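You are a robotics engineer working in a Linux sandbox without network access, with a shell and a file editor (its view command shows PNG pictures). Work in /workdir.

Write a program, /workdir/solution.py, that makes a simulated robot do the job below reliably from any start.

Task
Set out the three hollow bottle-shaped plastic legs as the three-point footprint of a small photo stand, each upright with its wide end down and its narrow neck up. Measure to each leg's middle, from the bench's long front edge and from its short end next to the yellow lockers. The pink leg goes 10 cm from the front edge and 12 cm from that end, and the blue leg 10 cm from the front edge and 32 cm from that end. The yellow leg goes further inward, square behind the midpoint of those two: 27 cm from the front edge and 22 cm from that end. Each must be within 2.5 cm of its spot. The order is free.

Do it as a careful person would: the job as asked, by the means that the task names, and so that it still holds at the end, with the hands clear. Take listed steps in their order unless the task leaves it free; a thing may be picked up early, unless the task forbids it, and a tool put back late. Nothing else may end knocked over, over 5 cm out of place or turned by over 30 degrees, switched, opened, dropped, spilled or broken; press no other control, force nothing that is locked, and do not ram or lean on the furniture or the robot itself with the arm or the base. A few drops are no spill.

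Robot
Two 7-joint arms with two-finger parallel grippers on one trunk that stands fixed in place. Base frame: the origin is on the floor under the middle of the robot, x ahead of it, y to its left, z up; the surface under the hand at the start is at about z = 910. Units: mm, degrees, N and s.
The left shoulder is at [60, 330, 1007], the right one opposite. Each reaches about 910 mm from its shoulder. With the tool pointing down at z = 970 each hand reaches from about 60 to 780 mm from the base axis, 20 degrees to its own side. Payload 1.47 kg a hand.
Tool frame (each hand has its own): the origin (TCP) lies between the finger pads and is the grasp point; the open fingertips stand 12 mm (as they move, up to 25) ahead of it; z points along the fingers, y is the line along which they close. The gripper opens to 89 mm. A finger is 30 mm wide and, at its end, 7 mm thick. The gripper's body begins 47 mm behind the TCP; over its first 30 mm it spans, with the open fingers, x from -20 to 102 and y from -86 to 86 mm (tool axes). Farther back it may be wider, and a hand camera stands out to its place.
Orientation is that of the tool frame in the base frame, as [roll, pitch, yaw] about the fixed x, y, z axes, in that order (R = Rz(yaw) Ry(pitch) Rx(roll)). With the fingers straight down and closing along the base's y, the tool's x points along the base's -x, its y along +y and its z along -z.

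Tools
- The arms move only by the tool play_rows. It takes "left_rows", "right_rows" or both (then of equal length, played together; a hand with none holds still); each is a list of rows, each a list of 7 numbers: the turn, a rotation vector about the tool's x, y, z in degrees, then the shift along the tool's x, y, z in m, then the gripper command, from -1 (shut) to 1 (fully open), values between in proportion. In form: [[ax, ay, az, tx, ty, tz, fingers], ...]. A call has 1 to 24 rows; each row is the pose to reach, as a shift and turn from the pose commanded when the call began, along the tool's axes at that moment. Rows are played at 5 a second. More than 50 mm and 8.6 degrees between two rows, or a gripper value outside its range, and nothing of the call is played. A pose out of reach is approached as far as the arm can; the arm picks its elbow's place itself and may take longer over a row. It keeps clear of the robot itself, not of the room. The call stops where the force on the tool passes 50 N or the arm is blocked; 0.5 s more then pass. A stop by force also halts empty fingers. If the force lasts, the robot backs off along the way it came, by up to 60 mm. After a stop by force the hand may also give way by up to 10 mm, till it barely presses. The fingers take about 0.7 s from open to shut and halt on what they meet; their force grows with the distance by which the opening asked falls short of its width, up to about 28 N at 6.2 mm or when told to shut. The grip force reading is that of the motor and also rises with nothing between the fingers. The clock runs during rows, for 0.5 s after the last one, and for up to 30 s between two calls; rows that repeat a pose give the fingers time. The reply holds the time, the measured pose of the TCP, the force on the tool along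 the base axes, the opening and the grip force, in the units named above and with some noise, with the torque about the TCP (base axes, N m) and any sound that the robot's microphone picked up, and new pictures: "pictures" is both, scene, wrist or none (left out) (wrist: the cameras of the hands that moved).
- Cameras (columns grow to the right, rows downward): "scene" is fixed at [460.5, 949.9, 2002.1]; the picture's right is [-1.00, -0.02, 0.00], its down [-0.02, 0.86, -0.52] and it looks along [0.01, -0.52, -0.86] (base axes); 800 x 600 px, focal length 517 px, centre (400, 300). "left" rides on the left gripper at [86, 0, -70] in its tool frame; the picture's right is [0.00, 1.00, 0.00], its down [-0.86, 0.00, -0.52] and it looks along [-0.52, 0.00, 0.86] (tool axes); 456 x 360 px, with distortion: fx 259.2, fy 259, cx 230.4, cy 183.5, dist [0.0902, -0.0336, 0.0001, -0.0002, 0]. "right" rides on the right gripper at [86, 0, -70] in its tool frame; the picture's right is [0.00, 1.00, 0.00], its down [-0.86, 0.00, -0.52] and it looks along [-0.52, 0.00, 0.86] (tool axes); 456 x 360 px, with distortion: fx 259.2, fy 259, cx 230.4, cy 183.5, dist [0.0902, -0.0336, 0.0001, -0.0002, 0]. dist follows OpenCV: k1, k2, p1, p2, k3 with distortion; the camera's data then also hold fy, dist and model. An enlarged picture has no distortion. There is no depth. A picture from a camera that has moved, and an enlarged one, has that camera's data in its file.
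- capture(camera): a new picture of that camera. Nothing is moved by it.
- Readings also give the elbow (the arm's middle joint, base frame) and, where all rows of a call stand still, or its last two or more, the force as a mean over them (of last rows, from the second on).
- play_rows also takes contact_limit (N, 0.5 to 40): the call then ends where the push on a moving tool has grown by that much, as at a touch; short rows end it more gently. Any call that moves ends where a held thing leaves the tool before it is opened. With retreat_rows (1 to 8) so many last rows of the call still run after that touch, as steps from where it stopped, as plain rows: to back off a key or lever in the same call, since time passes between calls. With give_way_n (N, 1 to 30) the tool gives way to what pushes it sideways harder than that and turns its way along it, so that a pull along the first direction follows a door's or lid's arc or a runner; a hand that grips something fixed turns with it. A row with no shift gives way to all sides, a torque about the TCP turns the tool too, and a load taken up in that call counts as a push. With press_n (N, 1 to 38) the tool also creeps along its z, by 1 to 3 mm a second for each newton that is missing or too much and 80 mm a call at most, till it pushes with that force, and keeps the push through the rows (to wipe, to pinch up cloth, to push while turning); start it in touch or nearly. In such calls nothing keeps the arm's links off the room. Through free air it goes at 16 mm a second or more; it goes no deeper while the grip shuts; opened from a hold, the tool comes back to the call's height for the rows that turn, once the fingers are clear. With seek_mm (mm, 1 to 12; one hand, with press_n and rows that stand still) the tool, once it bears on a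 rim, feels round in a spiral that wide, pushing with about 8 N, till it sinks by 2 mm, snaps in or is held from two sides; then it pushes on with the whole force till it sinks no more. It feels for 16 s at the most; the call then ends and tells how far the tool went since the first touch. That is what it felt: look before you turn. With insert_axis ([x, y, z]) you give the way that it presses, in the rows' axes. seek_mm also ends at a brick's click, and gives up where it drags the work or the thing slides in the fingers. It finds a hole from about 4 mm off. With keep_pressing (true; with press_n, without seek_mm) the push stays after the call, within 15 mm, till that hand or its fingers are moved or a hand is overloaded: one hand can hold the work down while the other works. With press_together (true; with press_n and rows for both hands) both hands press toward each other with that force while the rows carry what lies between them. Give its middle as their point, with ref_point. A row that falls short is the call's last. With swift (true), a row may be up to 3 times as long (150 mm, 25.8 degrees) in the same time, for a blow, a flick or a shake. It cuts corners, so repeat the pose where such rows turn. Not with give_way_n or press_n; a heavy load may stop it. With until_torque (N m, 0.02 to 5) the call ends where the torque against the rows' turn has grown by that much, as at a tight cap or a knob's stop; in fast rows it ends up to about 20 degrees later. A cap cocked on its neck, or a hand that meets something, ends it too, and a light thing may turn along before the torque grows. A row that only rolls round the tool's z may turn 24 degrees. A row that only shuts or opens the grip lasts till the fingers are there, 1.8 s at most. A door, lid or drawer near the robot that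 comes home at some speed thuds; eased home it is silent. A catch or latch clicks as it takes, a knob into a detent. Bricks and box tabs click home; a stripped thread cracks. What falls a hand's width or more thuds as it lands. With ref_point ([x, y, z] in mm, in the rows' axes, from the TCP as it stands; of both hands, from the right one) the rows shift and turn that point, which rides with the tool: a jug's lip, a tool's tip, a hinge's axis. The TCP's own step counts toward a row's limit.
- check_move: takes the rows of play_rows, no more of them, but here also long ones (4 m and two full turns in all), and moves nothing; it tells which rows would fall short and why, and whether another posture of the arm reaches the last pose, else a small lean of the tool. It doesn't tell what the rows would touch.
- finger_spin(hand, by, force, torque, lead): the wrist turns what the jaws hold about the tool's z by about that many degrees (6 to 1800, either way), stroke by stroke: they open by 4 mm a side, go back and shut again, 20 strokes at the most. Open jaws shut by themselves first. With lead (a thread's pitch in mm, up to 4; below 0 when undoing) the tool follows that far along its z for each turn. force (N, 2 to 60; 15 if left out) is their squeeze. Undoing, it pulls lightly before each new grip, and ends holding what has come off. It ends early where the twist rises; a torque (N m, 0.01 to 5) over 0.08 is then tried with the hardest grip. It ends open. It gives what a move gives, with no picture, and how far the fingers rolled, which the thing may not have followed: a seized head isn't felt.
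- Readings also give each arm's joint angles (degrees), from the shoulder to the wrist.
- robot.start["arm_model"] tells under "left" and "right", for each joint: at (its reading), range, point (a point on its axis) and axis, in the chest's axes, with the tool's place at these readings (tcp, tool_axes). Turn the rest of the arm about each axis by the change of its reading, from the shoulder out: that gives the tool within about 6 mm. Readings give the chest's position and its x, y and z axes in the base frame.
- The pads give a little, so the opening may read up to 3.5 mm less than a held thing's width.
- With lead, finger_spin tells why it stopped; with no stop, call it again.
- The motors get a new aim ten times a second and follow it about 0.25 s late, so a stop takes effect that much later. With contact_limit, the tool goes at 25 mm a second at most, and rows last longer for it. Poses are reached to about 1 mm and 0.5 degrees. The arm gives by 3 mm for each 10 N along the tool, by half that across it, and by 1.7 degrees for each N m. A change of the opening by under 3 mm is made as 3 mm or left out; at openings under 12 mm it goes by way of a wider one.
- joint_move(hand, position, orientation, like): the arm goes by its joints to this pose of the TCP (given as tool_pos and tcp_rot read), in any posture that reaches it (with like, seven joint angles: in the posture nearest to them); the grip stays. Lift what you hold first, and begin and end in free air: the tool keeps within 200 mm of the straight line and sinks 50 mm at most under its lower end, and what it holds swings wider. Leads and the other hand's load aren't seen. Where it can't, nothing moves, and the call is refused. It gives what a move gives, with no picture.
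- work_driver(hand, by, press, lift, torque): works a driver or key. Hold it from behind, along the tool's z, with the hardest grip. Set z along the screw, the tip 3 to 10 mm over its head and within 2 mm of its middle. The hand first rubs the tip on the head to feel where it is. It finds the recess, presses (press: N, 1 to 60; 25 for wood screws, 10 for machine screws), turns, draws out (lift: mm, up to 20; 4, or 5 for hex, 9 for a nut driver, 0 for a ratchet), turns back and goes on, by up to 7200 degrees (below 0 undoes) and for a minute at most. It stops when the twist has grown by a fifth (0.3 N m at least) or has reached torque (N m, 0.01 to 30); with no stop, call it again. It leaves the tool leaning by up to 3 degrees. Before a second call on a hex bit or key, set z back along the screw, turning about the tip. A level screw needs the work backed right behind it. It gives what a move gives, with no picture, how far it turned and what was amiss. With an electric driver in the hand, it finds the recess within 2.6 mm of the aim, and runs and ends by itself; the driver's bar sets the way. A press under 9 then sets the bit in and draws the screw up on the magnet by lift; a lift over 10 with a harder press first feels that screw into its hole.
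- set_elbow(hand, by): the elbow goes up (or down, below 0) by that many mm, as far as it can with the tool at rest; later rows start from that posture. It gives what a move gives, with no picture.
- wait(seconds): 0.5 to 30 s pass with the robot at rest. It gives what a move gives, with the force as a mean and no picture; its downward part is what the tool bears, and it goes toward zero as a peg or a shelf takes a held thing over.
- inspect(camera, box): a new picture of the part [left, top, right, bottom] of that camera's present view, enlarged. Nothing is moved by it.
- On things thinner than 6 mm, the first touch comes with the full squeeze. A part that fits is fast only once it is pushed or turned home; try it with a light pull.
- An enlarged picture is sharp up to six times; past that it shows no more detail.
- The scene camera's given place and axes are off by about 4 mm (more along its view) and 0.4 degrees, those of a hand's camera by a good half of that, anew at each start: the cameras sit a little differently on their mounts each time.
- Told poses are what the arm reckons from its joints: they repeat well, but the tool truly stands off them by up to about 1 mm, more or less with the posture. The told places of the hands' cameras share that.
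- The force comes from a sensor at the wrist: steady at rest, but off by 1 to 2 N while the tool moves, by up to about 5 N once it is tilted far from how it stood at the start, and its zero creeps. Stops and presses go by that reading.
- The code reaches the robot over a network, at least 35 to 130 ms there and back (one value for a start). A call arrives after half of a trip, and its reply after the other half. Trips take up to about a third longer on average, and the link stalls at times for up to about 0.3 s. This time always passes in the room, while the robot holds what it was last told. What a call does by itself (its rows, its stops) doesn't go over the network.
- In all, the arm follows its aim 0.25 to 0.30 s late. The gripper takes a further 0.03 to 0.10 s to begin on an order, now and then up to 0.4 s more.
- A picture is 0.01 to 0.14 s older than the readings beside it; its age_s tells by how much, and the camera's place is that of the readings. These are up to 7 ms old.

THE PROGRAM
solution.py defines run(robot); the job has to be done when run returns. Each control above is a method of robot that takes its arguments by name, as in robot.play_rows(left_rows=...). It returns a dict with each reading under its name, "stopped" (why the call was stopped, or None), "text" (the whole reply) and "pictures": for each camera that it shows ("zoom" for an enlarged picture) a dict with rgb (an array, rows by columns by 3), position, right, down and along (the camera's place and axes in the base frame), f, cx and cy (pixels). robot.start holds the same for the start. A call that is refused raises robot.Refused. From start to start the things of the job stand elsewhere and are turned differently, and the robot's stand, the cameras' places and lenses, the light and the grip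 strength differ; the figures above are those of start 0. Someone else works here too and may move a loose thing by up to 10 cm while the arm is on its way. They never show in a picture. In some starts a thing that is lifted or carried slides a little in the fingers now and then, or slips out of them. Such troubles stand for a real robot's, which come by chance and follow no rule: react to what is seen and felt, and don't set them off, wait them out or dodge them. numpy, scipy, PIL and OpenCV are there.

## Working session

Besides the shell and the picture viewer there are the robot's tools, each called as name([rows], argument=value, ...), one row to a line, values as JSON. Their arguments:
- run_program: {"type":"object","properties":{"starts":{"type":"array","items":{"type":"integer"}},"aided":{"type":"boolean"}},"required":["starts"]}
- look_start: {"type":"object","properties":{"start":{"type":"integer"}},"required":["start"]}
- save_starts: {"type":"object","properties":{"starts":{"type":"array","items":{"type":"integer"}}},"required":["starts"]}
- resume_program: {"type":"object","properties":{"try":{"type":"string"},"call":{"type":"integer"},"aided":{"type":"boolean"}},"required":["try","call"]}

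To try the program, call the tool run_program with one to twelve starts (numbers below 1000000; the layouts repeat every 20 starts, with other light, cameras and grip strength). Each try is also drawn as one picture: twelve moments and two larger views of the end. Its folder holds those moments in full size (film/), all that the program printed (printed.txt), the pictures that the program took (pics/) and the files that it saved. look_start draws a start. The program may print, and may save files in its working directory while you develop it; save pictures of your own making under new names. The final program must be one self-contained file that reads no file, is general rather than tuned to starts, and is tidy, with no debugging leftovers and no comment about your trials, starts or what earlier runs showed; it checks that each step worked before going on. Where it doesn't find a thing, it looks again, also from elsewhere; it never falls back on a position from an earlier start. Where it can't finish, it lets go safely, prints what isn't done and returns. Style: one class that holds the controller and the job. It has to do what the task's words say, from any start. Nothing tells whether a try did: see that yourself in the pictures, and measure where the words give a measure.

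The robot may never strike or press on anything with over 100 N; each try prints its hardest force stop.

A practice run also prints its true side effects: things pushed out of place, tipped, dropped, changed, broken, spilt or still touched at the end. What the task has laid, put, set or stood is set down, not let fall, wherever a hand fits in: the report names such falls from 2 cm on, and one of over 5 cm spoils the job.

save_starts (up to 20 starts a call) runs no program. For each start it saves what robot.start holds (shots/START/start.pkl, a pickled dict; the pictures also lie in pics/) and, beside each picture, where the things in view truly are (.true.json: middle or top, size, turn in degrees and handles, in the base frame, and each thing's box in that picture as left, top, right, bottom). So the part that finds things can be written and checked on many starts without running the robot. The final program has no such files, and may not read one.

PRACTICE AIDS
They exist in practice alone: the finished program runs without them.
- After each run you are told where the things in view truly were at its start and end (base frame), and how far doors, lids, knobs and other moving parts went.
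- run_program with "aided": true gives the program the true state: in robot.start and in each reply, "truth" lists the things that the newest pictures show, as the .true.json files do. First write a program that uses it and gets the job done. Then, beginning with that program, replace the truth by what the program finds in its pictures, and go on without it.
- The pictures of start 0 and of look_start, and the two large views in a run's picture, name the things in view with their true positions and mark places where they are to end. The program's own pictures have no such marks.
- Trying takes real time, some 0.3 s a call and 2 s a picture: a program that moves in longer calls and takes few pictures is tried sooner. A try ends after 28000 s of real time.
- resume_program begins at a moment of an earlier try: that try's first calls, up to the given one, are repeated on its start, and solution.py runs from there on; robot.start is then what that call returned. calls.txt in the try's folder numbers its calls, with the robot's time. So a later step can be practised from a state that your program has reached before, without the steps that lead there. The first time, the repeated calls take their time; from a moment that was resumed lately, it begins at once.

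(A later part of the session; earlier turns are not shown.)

View /workdir/dbg/z.png

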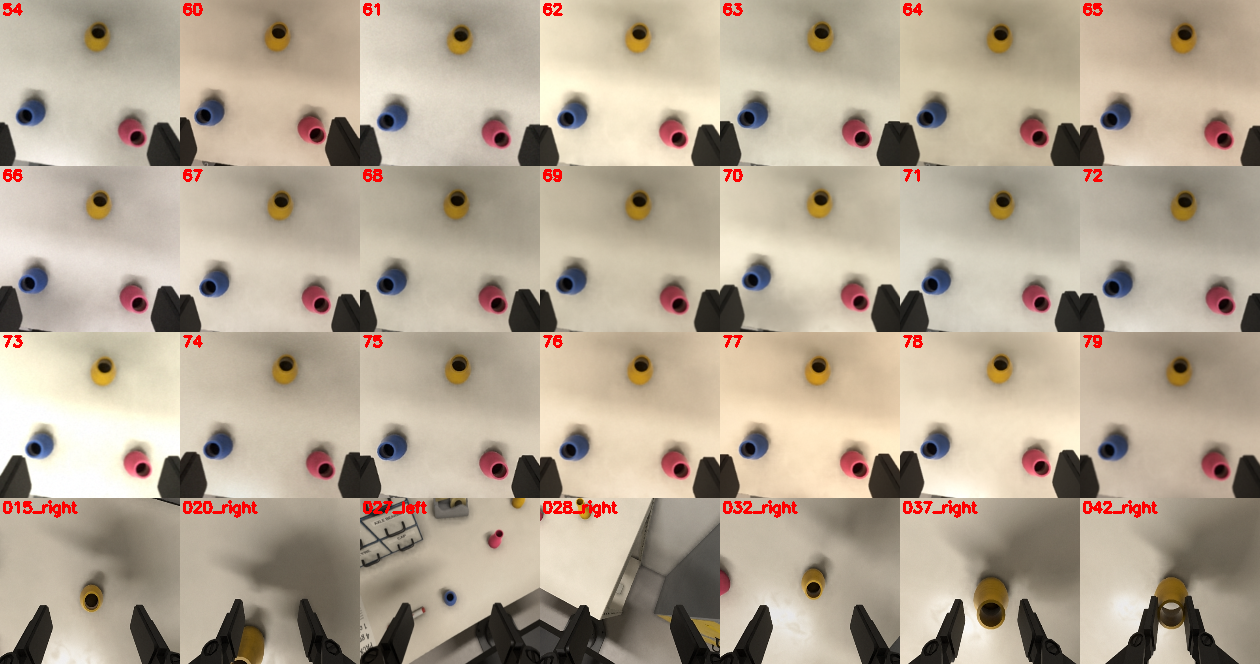

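run_program(starts=[200080,200081,200082,200083,200084,200085,200086,200087,200088,200089])

```text
start 200080: the program ran to its end; ended at 158 s after 127 calls; force stops 0; side effects: none; picture: runs/020_start200080/film.png
truly, at the start (base frame, mm): pink pipe reducer middle [721.0, -63.0, 935.0], turned -49.0 degrees; packing bench top top [630.0, 250.0, 910.0], turned 90.0 degrees; blue pipe reducer middle [385.0, 358.0, 935.0], turned -23.0 degrees; yellow pipe reducer middle [515.0, -104.0, 935.0], turned 153.0 degrees; marker pen middle [450.0, 500.0, 919.0], turned 90.0 degrees
truly, at the end (base frame, mm): pink pipe reducer middle [432.0, -229.0, 935.0], turned -14.0 degrees; packing bench top top [630.0, 250.0, 910.0], turned 90.0 degrees; blue pipe reducer middle [433.0, -30.0, 935.0], turned -67.0 degrees; yellow pipe reducer middle [600.0, -130.0, 935.0], turned 159.0 degrees; marker pen middle [450.0, 500.0, 919.0], turned 90.0 degrees; kit cabinet rook drawer middle [787.0, 414.0, 1171.0], slid to 0.0 (shut 0.0, open 156.0); green model house middle [725.0, 526.0, 1022.0], turned 97.0 degrees; dispatch box middle [760.0, 550.0, 1276.0], turned 90.0 degrees; kit cabinet reducer drawer middle [787.0, 414.0, 1093.0], slid to 0.0 (shut 0.0, open 156.0); packing list middle [500.0, 700.0, 910.0], its own corners [[611.0, 636.0, 910.0], [598.0, 783.0, 910.0], [389.0, 765.0, 911.0], [402.0, 617.0, 911.0]], 100% lying open; kit cabinet box drawer middle [787.0, 550.0, 1093.0], slid to 0.0 (shut 0.0, open 156.0); kit cabinet axle bearing drawer middle [787.0, 414.0, 1015.0], slid to 0.0 (shut 0.0, open 156.0)
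truly, parts that move: kit cabinet rook drawer slides from 0 (shut) to 156 (open) mm: 0 at the start, 0 to 0 on the way, 0 at the end; kit cabinet reducer drawer slides from 0 (shut) to 156 (open) mm: 0 at the start, 0 to 0 on the way, 0 at the end; kit cabinet box drawer slides from 0 (shut) to 156 (open) mm: 0 at the start, 0 to 0 on the way, 0 at the end; kit cabinet axle bearing drawer slides from 0 (shut) to 156 (open) mm: 0 at the start, 0 to 0 on the way, 0 at the end; kit cabinet cap drawer slides from 0 (shut) to 156 (open) mm: 0 at the start, 0 to 0 on the way, 0 at the end; kit cabinet house drawer slides from 0 (shut) to 156 (open) mm: 0 at the start, 0 to 0 on the way, 0 at the end; kit cabinet tyre drawer slides from 0 (shut) to 156 (open) mm: 0 at the start, 0 to 0 on the way, 0 at the end
Setback: the pink leg slipped in the fingers.
Setback: the yellow leg slipped in the fingers.
Setback: the fingers did not close on the yellow leg.
Done: the pink leg stands 101 mm from the front edge and 120 mm from the end.
Done: the blue leg stands 102 mm from the front edge and 319 mm from the end.
Done: the yellow leg stands 269 mm from the front edge and 219 mm from the end.

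start 200081: the program ran to its end; ended at 105 s after 91 calls; force stops 0; side effects: none; picture: runs/020_start200081/film.png
truly, at the start (base frame, mm): pink pipe reducer middle [608.0, 15.0, 935.0], turned 21.0 degrees; packing bench top top [630.0, 300.0, 910.0], turned 90.0 degrees; blue pipe reducer middle [486.0, 128.0, 935.0], turned -79.0 degrees; yellow pipe reducer middle [631.0, -254.0, 935.0], turned -166.0 degrees
truly, at the end (base frame, mm): pink pipe reducer middle [435.0, -176.0, 935.0], turned 21.0 degrees; packing bench top top [630.0, 300.0, 910.0], turned 90.0 degrees; blue pipe reducer middle [436.0, 21.0, 935.0], turned -83.0 degrees; yellow pipe reducer middle [604.0, -76.0, 935.0], turned -166.0 degrees; marker pen middle [450.0, 550.0, 919.0], turned 90.0 degrees; kit cabinet rook drawer middle [787.0, 464.0, 1171.0], slid to 0.0 (shut 0.0, open 156.0); kit cabinet reducer drawer middle [787.0, 464.0, 1093.0], slid to 0.0 (shut 0.0, open 156.0); second left locker bank door middle [508.0, -801.0, 1141.0], turned to 0.0 degrees (shut 0.0, open 105.0); dispatch box middle [760.0, 600.0, 1276.0], turned 90.0 degrees; kit cabinet axle bearing drawer middle [787.0, 464.0, 1015.0], slid to 0.0 (shut 0.0, open 156.0)
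truly, parts that move: kit cabinet rook drawer slides from 0 (shut) to 156 (open) mm: 0 at the start, 0 to 0 on the way, 0 at the end; kit cabinet reducer drawer slides from 0 (shut) to 156 (open) mm: 0 at the start, 0 to 0 on the way, 0 at the end; kit cabinet axle bearing drawer slides from 0 (shut) to 156 (open) mm: 0 at the start, 0 to 0 on the way, 0 at the end; second left locker bank door turns from 0 (shut) to 105 (open) degrees: 0 at the start, 0 to 0 on the way, 0 at the end
Setback: the blue leg is no longer where it was.
Done: the pink leg stands 103 mm from the front edge and 122 mm from the end.
Done: the blue leg stands 104 mm from the front edge and 316 mm from the end.
Done: the yellow leg stands 269 mm from the front edge and 220 mm from the end.

start 200082: the program ran to its end; ended at 93 s after 79 calls; force stops 0; side effects: none; picture: runs/020_start200082/film.png
truly, at the start (base frame, mm): pink pipe reducer middle [587.0, -158.0, 935.0], turned -123.0 degrees; packing bench top top [630.0, 300.0, 910.0], turned 90.0 degrees; blue pipe reducer middle [481.0, 384.0, 935.0], turned 30.0 degrees; yellow pipe reducer middle [523.0, 135.0, 935.0], turned -98.0 degrees
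truly, at the end (base frame, mm): pink pipe reducer middle [434.0, -182.0, 935.0], turned -124.0 degrees; packing bench top top [630.0, 300.0, 910.0], turned 90.0 degrees; blue pipe reducer middle [432.0, 17.0, 935.0], turned 12.0 degrees; yellow pipe reducer middle [604.0, -83.0, 935.0], turned -112.0 degrees; marker pen middle [450.0, 550.0, 919.0], turned 90.0 degrees; kit cabinet reducer drawer middle [787.0, 464.0, 1093.0], slid to 0.0 (shut 0.0, open 156.0); dispatch box middle [760.0, 600.0, 1276.0], turned 90.0 degrees; second left locker bank door middle [508.0, -801.0, 1141.0], turned to 0.0 degrees (shut 0.0, open 105.0); kit cabinet axle bearing drawer middle [787.0, 464.0, 1015.0], slid to 0.0 (shut 0.0, open 156.0)
truly, parts that move: kit cabinet axle bearing drawer slides from 0 (shut) to 156 (open) mm: 0 at the start, 0 to 0 on the way, 0 at the end; kit cabinet reducer drawer slides from 0 (shut) to 156 (open) mm: 0 at the start, 0 to 0 on the way, 0 at the end; second left locker bank door turns from 0 (shut) to 105 (open) degrees: 0 at the start, 0 to 0 on the way, 0 at the end; kit cabinet cap drawer slides from 0 (shut) to 156 (open) mm: 0 at the start, 0 to 0 on the way, 0 at the end; kit cabinet house drawer slides from 0 (shut) to 156 (open) mm: 0 at the start, 0 to 0 on the way, 0 at the end; kit cabinet tyre drawer slides from 0 (shut) to 156 (open) mm: 0 at the start, 0 to 0 on the way, 0 at the end
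Done: the pink leg stands 102 mm from the front edge and 116 mm from the end.
Done: the blue leg stands 100 mm from the front edge and 314 mm from the end.
Done: the yellow leg stands 270 mm from the front edge and 215 mm from the end.

start 200083: the program ran to its end; ended at 100 s after 81 calls; force stops 0; side effects: none; picture: runs/020_start200083/film.png
truly, at the start (base frame, mm): pink pipe reducer middle [573.0, -47.0, 935.0], turned 132.0 degrees; packing bench top top [630.0, 300.0, 910.0], turned 90.0 degrees; blue pipe reducer middle [572.0, 411.0, 935.0], turned 94.0 degrees; yellow pipe reducer middle [489.0, 117.0, 935.0], turned -116.0 degrees
truly, at the end (base frame, mm): pink pipe reducer middle [435.0, -180.0, 935.0], turned 131.0 degrees; packing bench top top [630.0, 300.0, 910.0], turned 90.0 degrees; blue pipe reducer middle [438.0, 18.0, 935.0], turned -177.0 degrees; yellow pipe reducer middle [604.0, -82.0, 935.0], turned -130.0 degrees; marker pen middle [450.0, 550.0, 919.0], turned 90.0 degrees; kit cabinet reducer drawer middle [787.0, 464.0, 1093.0], slid to 0.0 (shut 0.0, open 156.0); second left locker bank door middle [508.0, -801.0, 1141.0], turned to 0.0 degrees (shut 0.0, open 105.0); dispatch box middle [760.0, 600.0, 1276.0], turned 90.0 degrees; kit cabinet axle bearing drawer middle [787.0, 464.0, 1015.0], slid to 0.0 (shut 0.0, open 156.0)
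truly, parts that move: kit cabinet reducer drawer slides from 0 (shut) to 156 (open) mm: 0 at the start, 0 to 0 on the way, 0 at the end; kit cabinet axle bearing drawer slides from 0 (shut) to 156 (open) mm: 0 at the start, 0 to 0 on the way, 0 at the end; second left locker bank door turns from 0 (shut) to 105 (open) degrees: 0 at the start, 0 to 0 on the way, 0 at the end; kit cabinet cap drawer slides from 0 (shut) to 156 (open) mm: 0 at the start, 0 to 0 on the way, 0 at the end; kit cabinet house drawer slides from 0 (shut) to 156 (open) mm: 0 at the start, 0 to 0 on the way, 0 at the end; kit cabinet box drawer slides from 0 (shut) to 156 (open) mm: 0 at the start, 0 to 0 on the way, 0 at the end; kit cabinet tyre drawer slides from 0 (shut) to 156 (open) mm: 0 at the start, 0 to 0 on the way, 0 at the end; kit cabinet dome drawer slides from 0 (shut) to 156 (open) mm: 0 at the start, 0 to 0 on the way, 0 at the end
Done: the pink leg stands 102 mm from the front edge and 117 mm from the end.
Done: the blue leg stands 105 mm from the front edge and 313 mm from the end.
Done: the yellow leg stands 270 mm from the front edge and 215 mm from the end.

start 200084: the program ran to its end; ended at 93 s after 79 calls; force stops 0; side effects: none; picture: runs/020_start200084/film.png
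truly, at the start (base frame, mm): pink pipe reducer middle [653.0, -176.0, 935.0], turned -14.0 degrees; packing bench top top [630.0, 250.0, 910.0], turned 90.0 degrees; blue pipe reducer middle [578.0, 329.0, 935.0], turned -68.0 degrees; yellow pipe reducer middle [627.0, -272.0, 935.0], turned 137.0 degrees; tape dispenser middle [750.0, 180.0, 946.0], turned -110.0 degrees
truly, at the end (base frame, mm): pink pipe reducer middle [431.0, -234.0, 935.0], turned -14.0 degrees; packing bench top top [630.0, 250.0, 910.0], turned 90.0 degrees; blue pipe reducer middle [431.0, -36.0, 935.0], turned -112.0 degrees; yellow pipe reducer middle [601.0, -133.0, 935.0], turned 136.0 degrees; marker pen middle [450.0, 500.0, 919.0], turned 90.0 degrees; green model house middle [725.0, 526.0, 1022.0], turned 97.0 degrees; dispatch box middle [760.0, 550.0, 1276.0], turned 90.0 degrees; kit cabinet reducer drawer middle [787.0, 414.0, 1093.0], slid to 0.0 (shut 0.0, open 156.0); packing list middle [500.0, 700.0, 910.0], its own corners [[611.0, 636.0, 910.0], [598.0, 783.0, 910.0], [389.0, 765.0, 911.0], [402.0, 617.0, 911.0]], 100% lying open; kit cabinet box drawer middle [787.0, 550.0, 1093.0], slid to 0.0 (shut 0.0, open 156.0); kit cabinet axle bearing drawer middle [787.0, 414.0, 1015.0], slid to 0.0 (shut 0.0, open 156.0)
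truly, parts that move: kit cabinet axle bearing drawer slides from 0 (shut) to 156 (open) mm: 0 at the start, 0 to 0 on the way, 0 at the end; kit cabinet reducer drawer slides from 0 (shut) to 156 (open) mm: 0 at the start, 0 to 0 on the way, 0 at the end; kit cabinet box drawer slides from 0 (shut) to 156 (open) mm: 0 at the start, 0 to 0 on the way, 0 at the end; kit cabinet cap drawer slides from 0 (shut) to 156 (open) mm: 0 at the start, 0 to 0 on the way, 0 at the end; kit cabinet house drawer slides from 0 (shut) to 156 (open) mm: 0 at the start, 0 to 0 on the way, 0 at the end; kit cabinet tyre drawer slides from 0 (shut) to 156 (open) mm: 0 at the start, 0 to 0 on the way, 0 at the end; kit cabinet dome drawer slides from 0 (shut) to 156 (open) mm: 0 at the start, 0 to 0 on the way, 0 at the end; kit cabinet bracket drawer slides from 0 (shut) to 156 (open) mm: 0 at the start, 0 to 0 on the way, 0 at the end
Done: the pink leg stands 100 mm from the front edge and 116 mm from the end.
Done: the blue leg stands 100 mm from the front edge and 314 mm from the end.
Done: the yellow leg stands 270 mm from the front edge and 216 mm from the end.

start 200085: the program ran to its end; ended at 125 s after 94 calls; force stops 0; side effects: none; picture: runs/020_start200085/film.png
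truly, at the start (base frame, mm): pink pipe reducer middle [709.0, -26.0, 935.0], turned 50.0 degrees; packing bench top top [680.0, 300.0, 910.0], turned 90.0 degrees; blue pipe reducer middle [531.0, 290.0, 935.0], turned -132.0 degrees; yellow pipe reducer middle [664.0, -255.0, 935.0], turned -41.0 degrees
truly, at the end (base frame, mm): pink pipe reducer middle [484.0, -180.0, 935.0], turned 34.0 degrees; packing bench top top [680.0, 300.0, 910.0], turned 90.0 degrees; blue pipe reducer middle [486.0, 20.0, 935.0], turned -162.0 degrees; yellow pipe reducer middle [650.0, -76.0, 935.0], turned -45.0 degrees; marker pen middle [500.0, 550.0, 919.0], turned 90.0 degrees; second left locker bank door middle [558.0, -801.0, 1141.0], turned to 0.0 degrees (shut 0.0, open 105.0)
truly, parts that move: second left locker bank door turns from 0 (shut) to 105 (open) degrees: 0 at the start, 0 to 0 on the way, 0 at the end; kit cabinet axle bearing drawer slides from 0 (shut) to 156 (open) mm: 0 at the start, 0 to 0 on the way, 0 at the end; kit cabinet reducer drawer slides from 0 (shut) to 156 (open) mm: 0 at the start, 0 to 0 on the way, 0 at the end; kit cabinet cap drawer slides from 0 (shut) to 156 (open) mm: 0 at the start, 0 to 0 on the way, 0 at the end; kit cabinet rook drawer slides from 0 (shut) to 156 (open) mm: 0 at the start, 0 to 0 on the way, 0 at the end; kit cabinet house drawer slides from 0 (shut) to 156 (open) mm: 0 at the start, 0 to 0 on the way, 0 at the end; kit cabinet box drawer slides from 0 (shut) to 156 (open) mm: 0 at the start, 0 to 0 on the way, 0 at the end; kit cabinet tyre drawer slides from 0 (shut) to 156 (open) mm: 0 at the start, 0 to 0 on the way, 0 at the end
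Setback: the pink leg is no longer where it was.
Done: the pink leg stands 104 mm from the front edge and 119 mm from the end.
Done: the blue leg stands 106 mm from the front edge and 318 mm from the end.
Done: the yellow leg stands 270 mm from the front edge and 222 mm from the end.

start 200086: the program ran to its end; ended at 113 s after 92 calls; force stops 0; side effects: none; picture: runs/020_start200086/film.png
truly, at the start (base frame, mm): pink pipe reducer middle [578.0, -216.0, 935.0], turned 17.0 degrees; packing bench top top [580.0, 250.0, 910.0], turned 90.0 degrees; blue pipe reducer middle [401.0, 238.0, 935.0], turned -147.0 degrees; yellow pipe reducer middle [456.0, -181.0, 935.0], turned -165.0 degrees; tape dispenser middle [700.0, 180.0, 946.0], turned -110.0 degrees
truly, at the end (base frame, mm): pink pipe reducer middle [379.0, -233.0, 935.0], turned 17.0 degrees; packing bench top top [580.0, 250.0, 910.0], turned 90.0 degrees; blue pipe reducer middle [377.0, -32.0, 935.0], turned -176.0 degrees; yellow pipe reducer middle [549.0, -132.0, 935.0], turned -165.0 degrees; marker pen middle [400.0, 500.0, 919.0], turned 90.0 degrees; kit cabinet rook drawer middle [737.0, 414.0, 1171.0], slid to 0.0 (shut 0.0, open 156.0); dispatch box middle [710.0, 550.0, 1276.0], turned 90.0 degrees; green model house middle [675.0, 526.0, 1022.0], turned 97.0 degrees; kit cabinet reducer drawer middle [737.0, 414.0, 1093.0], slid to 0.0 (shut 0.0, open 156.0); kit cabinet box drawer middle [737.0, 550.0, 1093.0], slid to 0.0 (shut 0.0, open 156.0); kit cabinet axle bearing drawer middle [737.0, 414.0, 1015.0], slid to 0.0 (shut 0.0, open 156.0); kit cabinet house drawer middle [737.0, 550.0, 1015.0], slid to 0.0 (shut 0.0, open 156.0); packing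 list middle [450.0, 700.0, 910.0], its own corners [[561.0, 636.0, 910.0], [548.0, 783.0, 910.0], [339.0, 765.0, 911.0], [352.0, 617.0, 911.0]], 100% lying open; kit cabinet cap drawer middle [737.0, 414.0, 937.0], slid to 0.0 (shut 0.0, open 156.0)
truly, parts that move: kit cabinet rook drawer slides from 0 (shut) to 156 (open) mm: 0 at the start, 0 to 0 on the way, 0 at the end; kit cabinet reducer drawer slides from 0 (shut) to 156 (open) mm: 0 at the start, 0 to 0 on the way, 0 at the end; kit cabinet box drawer slides from 0 (shut) to 156 (open) mm: 0 at the start, 0 to 0 on the way, 0 at the end; kit cabinet axle bearing drawer slides from 0 (shut) to 156 (open) mm: 0 at the start, 0 to 0 on the way, 0 at the end; kit cabinet house drawer slides from 0 (shut) to 156 (open) mm: 0 at the start, 0 to 0 on the way, 0 at the end; kit cabinet cap drawer slides from 0 (shut) to 156 (open) mm: 0 at the start, 0 to 0 on the way, 0 at the end
Setback: the blue leg is no longer where it was.
Done: the pink leg stands 101 mm from the front edge and 116 mm from the end.
Done: the blue leg stands 99 mm from the front edge and 318 mm from the end.
Done: the yellow leg stands 272 mm from the front edge and 217 mm from the end.

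start 200087: the program ran to its end; ended at 106 s after 91 calls; force stops 0; side effects: none; picture: runs/020_start200087/film.png
truly, at the start (base frame, mm): pink pipe reducer middle [536.0, -88.0, 935.0], turned -79.0 degrees; packing bench top top [630.0, 300.0, 910.0], turned 90.0 degrees; blue pipe reducer middle [531.0, 193.0, 935.0], turned 179.0 degrees; yellow pipe reducer middle [629.0, -221.0, 935.0], turned -51.0 degrees
truly, at the end (base frame, mm): pink pipe reducer middle [431.0, -177.0, 935.0], turned -80.0 degrees; packing bench top top [630.0, 300.0, 910.0], turned 90.0 degrees; blue pipe reducer middle [433.0, 23.0, 935.0], turned 164.0 degrees; yellow pipe reducer middle [600.0, -78.0, 935.0], turned -51.0 degrees; marker pen middle [450.0, 550.0, 919.0], turned 90.0 degrees; kit cabinet rook drawer middle [787.0, 464.0, 1171.0], slid to 0.0 (shut 0.0, open 156.0); kit cabinet reducer drawer middle [787.0, 464.0, 1093.0], slid to 0.0 (shut 0.0, open 156.0); dispatch box middle [760.0, 600.0, 1276.0], turned 90.0 degrees; second left locker bank door middle [508.0, -801.0, 1141.0], turned to 0.0 degrees (shut 0.0, open 105.0); kit cabinet axle bearing drawer middle [787.0, 464.0, 1015.0], slid to 0.0 (shut 0.0, open 156.0); kit cabinet pawn drawer middle [787.0, 600.0, 1171.0], slid to 0.0 (shut 0.0, open 156.0)
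truly, parts that move: kit cabinet rook drawer slides from 0 (shut) to 156 (open) mm: 0 at the start, 0 to 0 on the way, 0 at the end; kit cabinet reducer drawer slides from 0 (shut) to 156 (open) mm: 0 at the start, 0 to 0 on the way, 0 at the end; kit cabinet axle bearing drawer slides from 0 (shut) to 156 (open) mm: 0 at the start, 0 to 0 on the way, 0 at the end; kit cabinet pawn drawer slides from 0 (shut) to 156 (open) mm: 0 at the start, 0 to 0 on the way, 0 at the end; second left locker bank door turns from 0 (shut) to 105 (open) degrees: 0 at the start, 0 to 0 on the way, 0 at the end; kit cabinet cap drawer slides from 0 (shut) to 156 (open) mm: 0 at the start, 0 to 0 on the way, 0 at the end
Setback: the pink leg is no longer where it was.
Done: the pink leg stands 100 mm from the front edge and 121 mm from the end.
Done: the blue leg stands 102 mm from the front edge and 320 mm from the end.
Done: the yellow leg stands 268 mm from the front edge and 220 mm from the end.

start 200088: the program ran to its end; ended at 91 s after 78 calls; force stops 0; side effects: none; picture: runs/020_start200088/film.png
truly, at the start (base frame, mm): pink pipe reducer middle [538.0, -102.0, 935.0], turned -138.0 degrees; packing bench top top [630.0, 250.0, 910.0], turned 90.0 degrees; blue pipe reducer middle [506.0, 135.0, 935.0], turned 53.0 degrees; yellow pipe reducer middle [597.0, -240.0, 935.0], turned -140.0 degrees
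truly, at the end (base frame, mm): pink pipe reducer middle [433.0, -226.0, 935.0], turned -153.0 degrees; packing bench top top [630.0, 250.0, 910.0], turned 90.0 degrees; blue pipe reducer middle [435.0, -28.0, 935.0], turned 37.0 degrees; yellow pipe reducer middle [601.0, -127.0, 935.0], turned -140.0 degrees; marker pen middle [450.0, 500.0, 919.0], turned 90.0 degrees; kit cabinet rook drawer middle [787.0, 414.0, 1171.0], slid to 0.0 (shut 0.0, open 156.0); green model house middle [725.0, 526.0, 1022.0], turned 97.0 degrees; dispatch box middle [760.0, 550.0, 1276.0], turned 90.0 degrees; kit cabinet reducer drawer middle [787.0, 414.0, 1093.0], slid to 0.0 (shut 0.0, open 156.0); kit cabinet pawn drawer middle [787.0, 550.0, 1171.0], slid to 0.0 (shut 0.0, open 156.0); packing list middle [500.0, 700.0, 910.0], its own corners [[611.0, 636.0, 910.0], [598.0, 783.0, 910.0], [389.0, 765.0, 911.0], [402.0, 617.0, 911.0]], 100% lying open; kit cabinet box drawer middle [787.0, 550.0, 1093.0], slid to 0.0 (shut 0.0, open 156.0); kit cabinet axle bearing drawer middle [787.0, 414.0, 1015.0], slid to 0.0 (shut 0.0, open 156.0)
truly, parts that move: kit cabinet rook drawer slides from 0 (shut) to 156 (open) mm: 0 at the start, 0 to 0 on the way, 0 at the end; kit cabinet reducer drawer slides from 0 (shut) to 156 (open) mm: 0 at the start, 0 to 0 on the way, 0 at the end; kit cabinet pawn drawer slides from 0 (shut) to 156 (open) mm: 0 at the start, 0 to 0 on the way, 0 at the end; kit cabinet box drawer slides from 0 (shut) to 156 (open) mm: 0 at the start, 0 to 0 on the way, 0 at the end; kit cabinet axle bearing drawer slides from 0 (shut) to 156 (open) mm: 0 at the start, 0 to 0 on the way, 0 at the end; kit cabinet cap drawer slides from 0 (shut) to 156 (open) mm: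 0 at the start, 0 to 0 on the way, 0 at the end
Done: the pink leg stands 101 mm from the front edge and 122 mm from the end.
Done: the blue leg stands 103 mm from the front edge and 318 mm from the end.
Done: the yellow leg stands 267 mm from the front edge and 220 mm from the end.

start 200089: the program ran to its end; ended at 112 s after 92 calls; force stops 0; side effects: none; picture: runs/020_start200089/film.png
truly, at the start (base frame, mm): pink pipe reducer middle [628.0, 148.0, 935.0], turned -107.0 degrees; packing bench top top [630.0, 300.0, 910.0], turned 90.0 degrees; blue pipe reducer middle [420.0, 222.0, 935.0], turned 83.0 degrees; yellow pipe reducer middle [536.0, -183.0, 935.0], turned -132.0 degrees
truly, at the end (base frame, mm): pink pipe reducer middle [435.0, -176.0, 935.0], turned -137.0 degrees; packing bench top top [630.0, 300.0, 910.0], turned 90.0 degrees; blue pipe reducer middle [433.0, 24.0, 935.0], turned 69.0 degrees; yellow pipe reducer middle [603.0, -76.0, 935.0], turned -132.0 degrees; marker pen middle [450.0, 550.0, 919.0], turned 90.0 degrees; kit cabinet rook drawer middle [787.0, 464.0, 1171.0], slid to 0.0 (shut 0.0, open 156.0); kit cabinet reducer drawer middle [787.0, 464.0, 1093.0], slid to 0.0 (shut 0.0, open 156.0); second left locker bank door middle [508.0, -801.0, 1141.0], turned to 0.0 degrees (shut 0.0, open 105.0); dispatch box middle [760.0, 600.0, 1276.0], turned 90.0 degrees; kit cabinet axle bearing drawer middle [787.0, 464.0, 1015.0], slid to 0.0 (shut 0.0, open 156.0); kit cabinet pawn drawer middle [787.0, 600.0, 1171.0], slid to 0.0 (shut 0.0, open 156.0)
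truly, parts that move: kit cabinet rook drawer slides from 0 (shut) to 156 (open) mm: 0 at the start, 0 to 0 on the way, 0 at the end; kit cabinet reducer drawer slides from 0 (shut) to 156 (open) mm: 0 at the start, 0 to 0 on the way, 0 at the end; kit cabinet axle bearing drawer slides from 0 (shut) to 156 (open) mm: 0 at the start, 0 to 0 on the way, 0 at the end; kit cabinet pawn drawer slides from 0 (shut) to 156 (open) mm: 0 at the start, 0 to 0 on the way, 0 at the end; second left locker bank door turns from 0 (shut) to 105 (open) degrees: 0 at the start, 0 to 0 on the way, 0 at the end; kit cabinet cap drawer slides from 0 (shut) to 156 (open) mm: 0 at the start, 0 to 0 on the way, 0 at the end
Setback: the blue leg is no longer where it was.
Done: the pink leg stands 103 mm from the front edge and 122 mm from the end.
Done: the blue leg stands 102 mm from the front edge and 321 mm from the end.
Done: the yellow leg stands 270 mm from the front edge and 220 mm from the end.
```

run_program(starts=[200090,200091,200092,200093,200094,200095,200096,200097,200098,200099])

```text
start 200090: the program ran to its end; ended at 96 s after 80 calls; force stops 0; side effects: none; picture: runs/021_start200090/film.png
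truly, at the start (base frame, mm): pink pipe reducer middle [618.0, 38.0, 935.0], turned -67.0 degrees; packing bench top top [580.0, 300.0, 910.0], turned 90.0 degrees; blue pipe reducer middle [576.0, 324.0, 935.0], turned 34.0 degrees; yellow pipe reducer middle [517.0, 22.0, 935.0], turned -81.0 degrees; tape dispenser middle [700.0, 230.0, 946.0], turned -110.0 degrees
truly, at the end (base frame, mm): pink pipe reducer middle [381.0, -178.0, 935.0], turned -67.0 degrees; packing bench top top [580.0, 300.0, 910.0], turned 90.0 degrees; blue pipe reducer middle [384.0, 21.0, 935.0], turned -10.0 degrees; yellow pipe reducer middle [549.0, -78.0, 935.0], turned -82.0 degrees; marker pen middle [400.0, 550.0, 919.0], turned 90.0 degrees; kit cabinet rook drawer middle [737.0, 464.0, 1171.0], slid to 0.0 (shut 0.0, open 156.0); kit cabinet reducer drawer middle [737.0, 464.0, 1093.0], slid to 0.0 (shut 0.0, open 156.0); dispatch box middle [710.0, 600.0, 1276.0], turned 90.0 degrees; kit cabinet axle bearing drawer middle [737.0, 464.0, 1015.0], slid to 0.0 (shut 0.0, open 156.0); kit cabinet pawn drawer middle [737.0, 600.0, 1171.0], slid to 0.0 (shut 0.0, open 156.0); second left locker bank door middle [458.0, -801.0, 1141.0], turned to 0.0 degrees (shut 0.0, open 105.0); kit cabinet box drawer middle [737.0, 600.0, 1093.0], slid to 0.0 (shut 0.0, open 156.0); kit cabinet cap drawer middle [737.0, 464.0, 937.0], slid to 0.0 (shut 0.0, open 156.0); kit cabinet house drawer middle [737.0, 600.0, 1015.0], slid to 0.0 (shut 0.0, open 156.0); tape dispenser middle [700.0, 230.0, 946.0], turned -110.0 degrees
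truly, parts that move: kit cabinet rook drawer slides from 0 (shut) to 156 (open) mm: 0 at the start, 0 to 0 on the way, 0 at the end; kit cabinet reducer drawer slides from 0 (shut) to 156 (open) mm: 0 at the start, 0 to 0 on the way, 0 at the end; kit cabinet axle bearing drawer slides from 0 (shut) to 156 (open) mm: 0 at the start, 0 to 0 on the way, 0 at the end; kit cabinet pawn drawer slides from 0 (shut) to 156 (open) mm: 0 at the start, 0 to 0 on the way, 0 at the end; kit cabinet box drawer slides from 0 (shut) to 156 (open) mm: 0 at the start, 0 to 0 on the way, 0 at the end; kit cabinet cap drawer slides from 0 (shut) to 156 (open) mm: 0 at the start, 0 to 0 on the way, 0 at the end; kit cabinet house drawer slides from 0 (shut) to 156 (open) mm: 0 at the start, 0 to 0 on the way, 0 at the end; second left locker bank door turns from 0 (shut) to 105 (open) degrees: 0 at the start, 0 to 0 on the way, 0 at the end
Done: the pink leg stands 103 mm from the front edge and 121 mm from the end.
Done: the blue leg stands 104 mm from the front edge and 319 mm from the end.
Done: the yellow leg stands 270 mm from the front edge and 221 mm from the end.

start 200091: the program ran to its end; ended at 110 s after 94 calls; force stops 0; side effects: none; picture: runs/021_start200091/film.png
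truly, at the start (base frame, mm): pink pipe reducer middle [608.0, -55.0, 935.0], turned 170.0 degrees; packing bench top top [630.0, 250.0, 910.0], turned 90.0 degrees; blue pipe reducer middle [438.0, 254.0, 935.0], turned -149.0 degrees; yellow pipe reducer middle [586.0, -318.0, 935.0], turned 174.0 degrees; tape dispenser middle [750.0, 180.0, 946.0], turned -110.0 degrees
truly, at the end (base frame, mm): pink pipe reducer middle [430.0, -230.0, 935.0], turned 155.0 degrees; packing bench top top [630.0, 250.0, 910.0], turned 90.0 degrees; blue pipe reducer middle [435.0, -33.0, 935.0], turned -179.0 degrees; yellow pipe reducer middle [598.0, -130.0, 935.0], turned -155.0 degrees; marker pen middle [450.0, 500.0, 919.0], turned 90.0 degrees; kit cabinet rook drawer middle [787.0, 414.0, 1171.0], slid to 0.0 (shut 0.0, open 156.0); green model house middle [725.0, 526.0, 1022.0], turned 97.0 degrees; dispatch box middle [760.0, 550.0, 1276.0], turned 90.0 degrees; kit cabinet reducer drawer middle [787.0, 414.0, 1093.0], slid to 0.0 (shut 0.0, open 156.0); kit cabinet pawn drawer middle [787.0, 550.0, 1171.0], slid to 0.0 (shut 0.0, open 156.0); packing list middle [500.0, 700.0, 910.0], its own corners [[611.0, 636.0, 910.0], [598.0, 783.0, 910.0], [389.0, 765.0, 911.0], [402.0, 617.0, 911.0]], 100% lying open; kit cabinet box drawer middle [787.0, 550.0, 1093.0], slid to 0.0 (shut 0.0, open 156.0); kit cabinet axle bearing drawer middle [787.0, 414.0, 1015.0], slid to 0.0 (shut 0.0, open 156.0)
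truly, parts that move: kit cabinet pawn drawer slides from 0 (shut) to 156 (open) mm: 0 at the start, 0 to 0 on the way, 0 at the end; kit cabinet axle bearing drawer slides from 0 (shut) to 156 (open) mm: 0 at the start, 0 to 0 on the way, 0 at the end; kit cabinet reducer drawer slides from 0 (shut) to 156 (open) mm: 0 at the start, 0 to 0 on the way, 0 at the end; kit cabinet box drawer slides from 0 (shut) to 156 (open) mm: 0 at the start, 0 to 0 on the way, 0 at the end; kit cabinet rook drawer slides from 0 (shut) to 156 (open) mm: 0 at the start, 0 to 0 on the way, 0 at the end; kit cabinet cap drawer slides from 0 (shut) to 156 (open) mm: 0 at the start, 0 to 0 on the way, 0 at the end
Setback: the yellow leg slipped in the fingers.
Done: the pink leg stands 100 mm from the front edge and 120 mm from the end.
Done: the blue leg stands 105 mm from the front edge and 319 mm from the end.
Done: the yellow leg stands 271 mm from the front edge and 220 mm from the end.

start 200092: the program ran to its end; ended at 104 s after 82 calls; force stops 0; side effects: none; picture: runs/021_start200092/film.png
truly, at the start (base frame, mm): pink pipe reducer middle [795.0, 30.0, 935.0], turned -146.0 degrees; packing bench top top [680.0, 300.0, 910.0], turned 90.0 degrees; blue pipe reducer middle [690.0, 288.0, 935.0], turned -122.0 degrees; yellow pipe reducer middle [640.0, -15.0, 935.0], turned 143.0 degrees
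truly, at the end (base frame, mm): pink pipe reducer middle [480.0, -180.0, 935.0], turned -161.0 degrees; packing bench top top [680.0, 300.0, 910.0], turned 90.0 degrees; blue pipe reducer middle [481.0, 18.0, 935.0], turned -152.0 degrees; yellow pipe reducer middle [652.0, -79.0, 935.0], turned 142.0 degrees; marker pen middle [500.0, 550.0, 919.0], turned 90.0 degrees
truly, parts that move: kit cabinet axle bearing drawer slides from 0 (shut) to 156 (open) mm: 0 at the start, 0 to 0 on the way, 0 at the end; kit cabinet reducer drawer slides from 0 (shut) to 156 (open) mm: 0 at the start, 0 to 0 on the way, 0 at the end; kit cabinet cap drawer slides from 0 (shut) to 156 (open) mm: 0 at the start, 0 to 0 on the way, 0 at the end; kit cabinet rook drawer slides from 0 (shut) to 156 (open) mm: 0 at the start, 0 to 0 on the way, 0 at the end; kit cabinet house drawer slides from 0 (shut) to 156 (open) mm: 0 at the start, 0 to 0 on the way, 0 at the end; kit cabinet box drawer slides from 0 (shut) to 156 (open) mm: 0 at the start, 0 to 0 on the way, 0 at the end; kit cabinet tyre drawer slides from 0 (shut) to 156 (open) mm: 0 at the start, 0 to 0 on the way, 0 at the end; kit cabinet pawn drawer slides from 0 (shut) to 156 (open) mm: 0 at the start, 0 to 0 on the way, 0 at the end
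Done: the pink leg stands 100 mm from the front edge and 119 mm from the end.
Done: the blue leg stands 101 mm from the front edge and 318 mm from the end.
Done: the yellow leg stands 272 mm from the front edge and 221 mm from the end.

start 200093: the program ran to its end; ended at 100 s after 78 calls; force stops 0; side effects: none; picture: runs/021_start200093/film.png
truly, at the start (base frame, mm): pink pipe reducer middle [638.0, -139.0, 935.0], turned -173.0 degrees; packing bench top top [680.0, 300.0, 910.0], turned 90.0 degrees; blue pipe reducer middle [630.0, 150.0, 935.0], turned -41.0 degrees; yellow pipe reducer middle [561.0, 11.0, 935.0], turned 95.0 degrees
truly, at the end (base frame, mm): pink pipe reducer middle [481.0, -180.0, 935.0], turned -173.0 degrees; packing bench top top [680.0, 300.0, 910.0], turned 90.0 degrees; blue pipe reducer middle [480.0, 19.0, 935.0], turned -56.0 degrees; yellow pipe reducer middle [650.0, -81.0, 935.0], turned 95.0 degrees; marker pen middle [500.0, 550.0, 919.0], turned 90.0 degrees
truly, parts that move: kit cabinet axle bearing drawer slides from 0 (shut) to 156 (open) mm: 0 at the start, 0 to 0 on the way, 0 at the end; kit cabinet reducer drawer slides from 0 (shut) to 156 (open) mm: 0 at the start, 0 to 0 on the way, 0 at the end; kit cabinet cap drawer slides from 0 (shut) to 156 (open) mm: 0 at the start, 0 to 0 on the way, 0 at the end; kit cabinet rook drawer slides from 0 (shut) to 156 (open) mm: 0 at the start, 0 to 0 on the way, 0 at the end
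Done: the pink leg stands 101 mm from the front edge and 120 mm from the end.
Done: the blue leg stands 99 mm from the front edge and 320 mm from the end.
Done: the yellow leg stands 270 mm from the front edge and 219 mm from the end.

start 200094: the program ran to its end; ended at 151 s after 127 calls; force stops 0; side effects: none; picture: runs/021_start200094/film.png
truly, at the start (base frame, mm): pink pipe reducer middle [703.0, 6.0, 935.0], turned 115.0 degrees; packing bench top top [680.0, 300.0, 910.0], turned 90.0 degrees; blue pipe reducer middle [528.0, 149.0, 935.0], turned -5.0 degrees; yellow pipe reducer middle [606.0, 113.0, 935.0], turned 162.0 degrees
truly, at the end (base frame, mm): pink pipe reducer middle [481.0, -175.0, 935.0], turned 107.0 degrees; packing bench top top [680.0, 300.0, 910.0], turned 90.0 degrees; blue pipe reducer middle [478.0, 25.0, 935.0], turned -23.0 degrees; yellow pipe reducer middle [650.0, -75.0, 935.0], turned 148.0 degrees; marker pen middle [500.0, 550.0, 919.0], turned 90.0 degrees; second left locker bank door middle [558.0, -801.0, 1141.0], turned to 0.0 degrees (shut 0.0, open 105.0)
truly, parts that move: second left locker bank door turns from 0 (shut) to 105 (open) degrees: 0 at the start, 0 to 0 on the way, 0 at the end; kit cabinet axle bearing drawer slides from 0 (shut) to 156 (open) mm: 0 at the start, 0 to 0 on the way, 0 at the end; kit cabinet reducer drawer slides from 0 (shut) to 156 (open) mm: 0 at the start, 0 to 0 on the way, 0 at the end; kit cabinet cap drawer slides from 0 (shut) to 156 (open) mm: 0 at the start, 0 to 0 on the way, 0 at the end
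Setback: the blue leg slipped in the fingers.
Setback: the pink leg slipped in the fingers.
Setback: the pink leg slipped in the fingers.
Done: the pink leg stands 101 mm from the front edge and 124 mm from the end.
Done: the blue leg stands 98 mm from the front edge and 323 mm from the end.
Done: the yellow leg stands 269 mm from the front edge and 222 mm from the end.

start 200095: the program ran to its end; ended at 121 s after 96 calls; force stops 0; side effects: none; picture: runs/021_start200095/film.png
truly, at the start (base frame, mm): pink pipe reducer middle [550.0, 122.0, 935.0], turned 138.0 degrees; packing bench top top [630.0, 300.0, 910.0], turned 90.0 degrees; blue pipe reducer middle [440.0, 381.0, 935.0], turned -95.0 degrees; yellow pipe reducer middle [715.0, -75.0, 935.0], turned -60.0 degrees; marker pen middle [450.0, 550.0, 919.0], turned 90.0 degrees
truly, at the end (base frame, mm): pink pipe reducer middle [431.0, -178.0, 935.0], turned 123.0 degrees; packing bench top top [630.0, 300.0, 910.0], turned 90.0 degrees; blue pipe reducer middle [432.0, 22.0, 935.0], turned -121.0 degrees; yellow pipe reducer middle [601.0, -78.0, 935.0], turned -46.0 degrees; marker pen middle [450.0, 550.0, 919.0], turned 90.0 degrees; kit cabinet reducer drawer middle [787.0, 464.0, 1093.0], slid to 0.0 (shut 0.0, open 156.0); second left locker bank door middle [508.0, -801.0, 1141.0], turned to 0.0 degrees (shut 0.0, open 105.0); dispatch box middle [760.0, 600.0, 1276.0], turned 90.0 degrees; kit cabinet axle bearing drawer middle [787.0, 464.0, 1015.0], slid to 0.0 (shut 0.0, open 156.0)
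truly, parts that move: kit cabinet reducer drawer slides from 0 (shut) to 156 (open) mm: 0 at the start, 0 to 0 on the way, 0 at the end; kit cabinet axle bearing drawer slides from 0 (shut) to 156 (open) mm: 0 at the start, 0 to 0 on the way, 0 at the end; second left locker bank door turns from 0 (shut) to 105 (open) degrees: 0 at the start, 0 to 0 on the way, 0 at the end; kit cabinet cap drawer slides from 0 (shut) to 156 (open) mm: 0 at the start, 0 to 0 on the way, 0 at the end; kit cabinet house drawer slides from 0 (shut) to 156 (open) mm: 0 at the start, 0 to 0 on the way, 0 at the end; kit cabinet box drawer slides from 0 (shut) to 156 (open) mm: 0 at the start, 0 to 0 on the way, 0 at the end; kit cabinet tyre drawer slides from 0 (shut) to 156 (open) mm: 0 at the start, 0 to 0 on the way, 0 at the end
Setback: the blue leg slipped in the fingers.
Done: the pink leg stands 100 mm from the front edge and 121 mm from the end.
Done: the blue leg stands 100 mm from the front edge and 318 mm from the end.
Done: the yellow leg stands 267 mm from the front edge and 219 mm from the end.

start 200096: the program ran to its end; ended at 107 s after 82 calls; force stops 0; side effects: none; picture: runs/021_start200096/film.png
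truly, at the start (base frame, mm): pink pipe reducer middle [792.0, -115.0, 935.0], turned -63.0 degrees; packing bench top top [630.0, 250.0, 910.0], turned 90.0 degrees; blue pipe reducer middle [619.0, 275.0, 935.0], turned -25.0 degrees; yellow pipe reducer middle [505.0, 57.0, 935.0], turned -33.0 degrees
truly, at the end (base frame, mm): pink pipe reducer middle [432.0, -227.0, 935.0], turned -63.0 degrees; packing bench top top [630.0, 250.0, 910.0], turned 90.0 degrees; blue pipe reducer middle [434.0, -27.0, 935.0], turned -69.0 degrees; yellow pipe reducer middle [602.0, -126.0, 935.0], turned -49.0 degrees; marker pen middle [450.0, 500.0, 919.0], turned 90.0 degrees; kit cabinet rook drawer middle [787.0, 414.0, 1171.0], slid to 0.0 (shut 0.0, open 156.0); green model house middle [725.0, 526.0, 1022.0], turned 97.0 degrees; dispatch box middle [760.0, 550.0, 1276.0], turned 90.0 degrees; kit cabinet reducer drawer middle [787.0, 414.0, 1093.0], slid to 0.0 (shut 0.0, open 156.0); kit cabinet pawn drawer middle [787.0, 550.0, 1171.0], slid to 0.0 (shut 0.0, open 156.0); packing list middle [500.0, 700.0, 910.0], its own corners [[611.0, 636.0, 910.0], [598.0, 783.0, 910.0], [389.0, 765.0, 911.0], [402.0, 617.0, 911.0]], 100% lying open; kit cabinet box drawer middle [787.0, 550.0, 1093.0], slid to 0.0 (shut 0.0, open 156.0); kit cabinet axle bearing drawer middle [787.0, 414.0, 1015.0], slid to 0.0 (shut 0.0, open 156.0)
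truly, parts that move: kit cabinet rook drawer slides from 0 (shut) to 156 (open) mm: 0 at the start, 0 to 0 on the way, 0 at the end; kit cabinet reducer drawer slides from 0 (shut) to 156 (open) mm: 0 at the start, 0 to 0 on the way, 0 at the end; kit cabinet pawn drawer slides from 0 (shut) to 156 (open) mm: 0 at the start, 0 to 0 on the way, 0 at the end; kit cabinet box drawer slides from 0 (shut) to 156 (open) mm: 0 at the start, 0 to 0 on the way, 0 at the end; kit cabinet axle bearing drawer slides from 0 (shut) to 156 (open) mm: 0 at the start, 0 to 0 on the way, 0 at the end; kit cabinet cap drawer slides from 0 (shut) to 156 (open) mm: 0 at the start, 0 to 0 on the way, 0 at the end; kit cabinet house drawer slides from 0 (shut) to 156 (open) mm: 0 at the start, 0 to 0 on the way, 0 at the end; kit cabinet tyre drawer slides from 0 (shut) to 156 (open) mm: 0 at the start, 0 to 0 on the way, 0 at the end
Done: the pink leg stands 100 mm from the front edge and 121 mm from the end.
Done: the blue leg stands 102 mm from the front edge and 319 mm from the end.
Done: the yellow leg stands 269 mm from the front edge and 221 mm from the end.

start 200097: the program ran to its end; ended at 101 s after 83 calls; force stops 0; side effects: none; picture: runs/021_start200097/film.png
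truly, at the start (base frame, mm): pink pipe reducer middle [721.0, 83.0, 935.0], turned 149.0 degrees; packing bench top top [630.0, 300.0, 910.0], turned 90.0 degrees; blue pipe reducer middle [472.0, 423.0, 935.0], turned -36.0 degrees; yellow pipe reducer middle [624.0, -204.0, 935.0], turned 150.0 degrees
truly, at the end (base frame, mm): pink pipe reducer middle [432.0, -183.0, 935.0], turned 149.0 degrees; packing bench top top [630.0, 300.0, 910.0], turned 90.0 degrees; blue pipe reducer middle [430.0, 16.0, 935.0], turned -141.0 degrees; yellow pipe reducer middle [601.0, -82.0, 935.0], turned 152.0 degrees; marker pen middle [450.0, 550.0, 919.0], turned 90.0 degrees; kit cabinet rook drawer middle [787.0, 464.0, 1171.0], slid to 0.0 (shut 0.0, open 156.0); kit cabinet reducer drawer middle [787.0, 464.0, 1093.0], slid to 0.0 (shut 0.0, open 156.0); dispatch box middle [760.0, 600.0, 1276.0], turned 90.0 degrees; kit cabinet axle bearing drawer middle [787.0, 464.0, 1015.0], slid to 0.0 (shut 0.0, open 156.0)
truly, parts that move: kit cabinet rook drawer slides from 0 (shut) to 156 (open) mm: 0 at the start, 0 to 0 on the way, 0 at the end; kit cabinet reducer drawer slides from 0 (shut) to 156 (open) mm: 0 at the start, 0 to 0 on the way, 0 at the end; kit cabinet axle bearing drawer slides from 0 (shut) to 156 (open) mm: 0 at the start, 0 to 0 on the way, 0 at the end; second left locker bank door turns from 0 (shut) to 105 (open) degrees: 0 at the start, 0 to 0 on the way, 0 at the end; kit cabinet cap drawer slides from 0 (shut) to 156 (open) mm: 0 at the start, 0 to 0 on the way, 0 at the end; kit cabinet house drawer slides from 0 (shut) to 156 (open) mm: 0 at the start, 0 to 0 on the way, 0 at the end; kit cabinet box drawer slides from 0 (shut) to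 156 (open) mm: 0 at the start, 0 to 0 on the way, 0 at the end; kit cabinet tyre drawer slides from 0 (shut) to 156 (open) mm: 0 at the start, 0 to 0 on the way, 0 at the end
Done: the pink leg stands 101 mm from the front edge and 115 mm from the end.
Done: the blue leg stands 100 mm from the front edge and 314 mm from the end.
Done: the yellow leg stands 270 mm from the front edge and 216 mm from the end.

start 200098: the program ran to its end; ended at 101 s after 79 calls; force stops 0; side effects: none; picture: runs/021_start200098/film.png
truly, at the start (base frame, mm): pink pipe reducer middle [746.0, -101.0, 935.0], turned -54.0 degrees; packing bench top top [680.0, 300.0, 910.0], turned 90.0 degrees; blue pipe reducer middle [635.0, 166.0, 935.0], turned -108.0 degrees; yellow pipe reducer middle [535.0, 118.0, 935.0], turned -146.0 degrees
truly, at the end (base frame, mm): pink pipe reducer middle [482.0, -177.0, 935.0], turned -54.0 degrees; packing bench top top [680.0, 300.0, 910.0], turned 90.0 degrees; blue pipe reducer middle [477.0, 25.0, 935.0], turned -123.0 degrees; yellow pipe reducer middle [649.0, -78.0, 935.0], turned -162.0 degrees; marker pen middle [500.0, 550.0, 919.0], turned 90.0 degrees; second left locker bank door middle [558.0, -801.0, 1141.0], turned to 0.0 degrees (shut 0.0, open 105.0)
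truly, parts that move: second left locker bank door turns from 0 (shut) to 105 (open) degrees: 0 at the start, 0 to 0 on the way, 0 at the end; kit cabinet axle bearing drawer slides from 0 (shut) to 156 (open) mm: 0 at the start, 0 to 0 on the way, 0 at the end; kit cabinet reducer drawer slides from 0 (shut) to 156 (open) mm: 0 at the start, 0 to 0 on the way, 0 at the end; kit cabinet cap drawer slides from 0 (shut) to 156 (open) mm: 0 at the start, 0 to 0 on the way, 0 at the end; kit cabinet rook drawer slides from 0 (shut) to 156 (open) mm: 0 at the start, 0 to 0 on the way, 0 at the end
Done: the pink leg stands 101 mm from the front edge and 121 mm from the end.
Done: the blue leg stands 96 mm from the front edge and 321 mm from the end.
Done: the yellow leg stands 266 mm from the front edge and 219 mm from the end.

start 200099: the program ran to its end; ended at 134 s after 110 calls; force stops 0; side effects: none; picture: runs/021_start200099/film.png
truly, at the start (base frame, mm): pink pipe reducer middle [434.0, 275.0, 935.0], turned -73.0 degrees; packing bench top top [630.0, 350.0, 910.0], turned 90.0 degrees; blue pipe reducer middle [481.0, 455.0, 935.0], turned -104.0 degrees; yellow pipe reducer middle [420.0, -221.0, 935.0], turned -49.0 degrees
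truly, at the end (base frame, mm): pink pipe reducer middle [435.0, -126.0, 935.0], turned -104.0 degrees; packing bench top top [630.0, 350.0, 910.0], turned 90.0 degrees; blue pipe reducer middle [432.0, 71.0, 935.0], turned -154.0 degrees; yellow pipe reducer middle [599.0, -29.0, 935.0], turned -47.0 degrees; marker pen middle [450.0, 600.0, 919.0], turned 90.0 degrees; second left locker bank door middle [508.0, -751.0, 1141.0], turned to 0.0 degrees (shut 0.0, open 105.0); kit cabinet rook drawer middle [787.0, 514.0, 1171.0], slid to 0.0 (shut 0.0, open 156.0); kit cabinet reducer drawer middle [787.0, 514.0, 1093.0], slid to 0.0 (shut 0.0, open 156.0)
truly, parts that move: kit cabinet rook drawer slides from 0 (shut) to 156 (open) mm: 0 at the start, 0 to 0 on the way, 0 at the end; kit cabinet reducer drawer slides from 0 (shut) to 156 (open) mm: 0 at the start, 0 to 0 on the way, 0 at the end; second left locker bank door turns from 0 (shut) to 105 (open) degrees: 0 at the start, 0 to 0 on the way, 0 at the end; kit cabinet axle bearing drawer slides from 0 (shut) to 156 (open) mm: 0 at the start, 0 to 0 on the way, 0 at the end; kit cabinet cap drawer slides from 0 (shut) to 156 (open) mm: 0 at the start, 0 to 0 on the way, 0 at the end; kit cabinet house drawer slides from 0 (shut) to 156 (open) mm: 0 at the start, 0 to 0 on the way, 0 at the end; kit cabinet box drawer slides from 0 (shut) to 156 (open) mm: 0 at the start, 0 to 0 on the way, 0 at the end; kit cabinet tyre drawer slides from 0 (shut) to 156 (open) mm: 0 at the start, 0 to 0 on the way, 0 at the end
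Setback: the yellow leg is no longer where it was.
Setback: the blue leg slipped in the fingers.
Setback: the pink leg slipped in the fingers.
Done: the pink leg stands 105 mm from the front edge and 123 mm from the end.
Done: the blue leg stands 102 mm from the front edge and 320 mm from the end.
Done: the yellow leg stands 269 mm from the front edge and 220 mm from the end.
```

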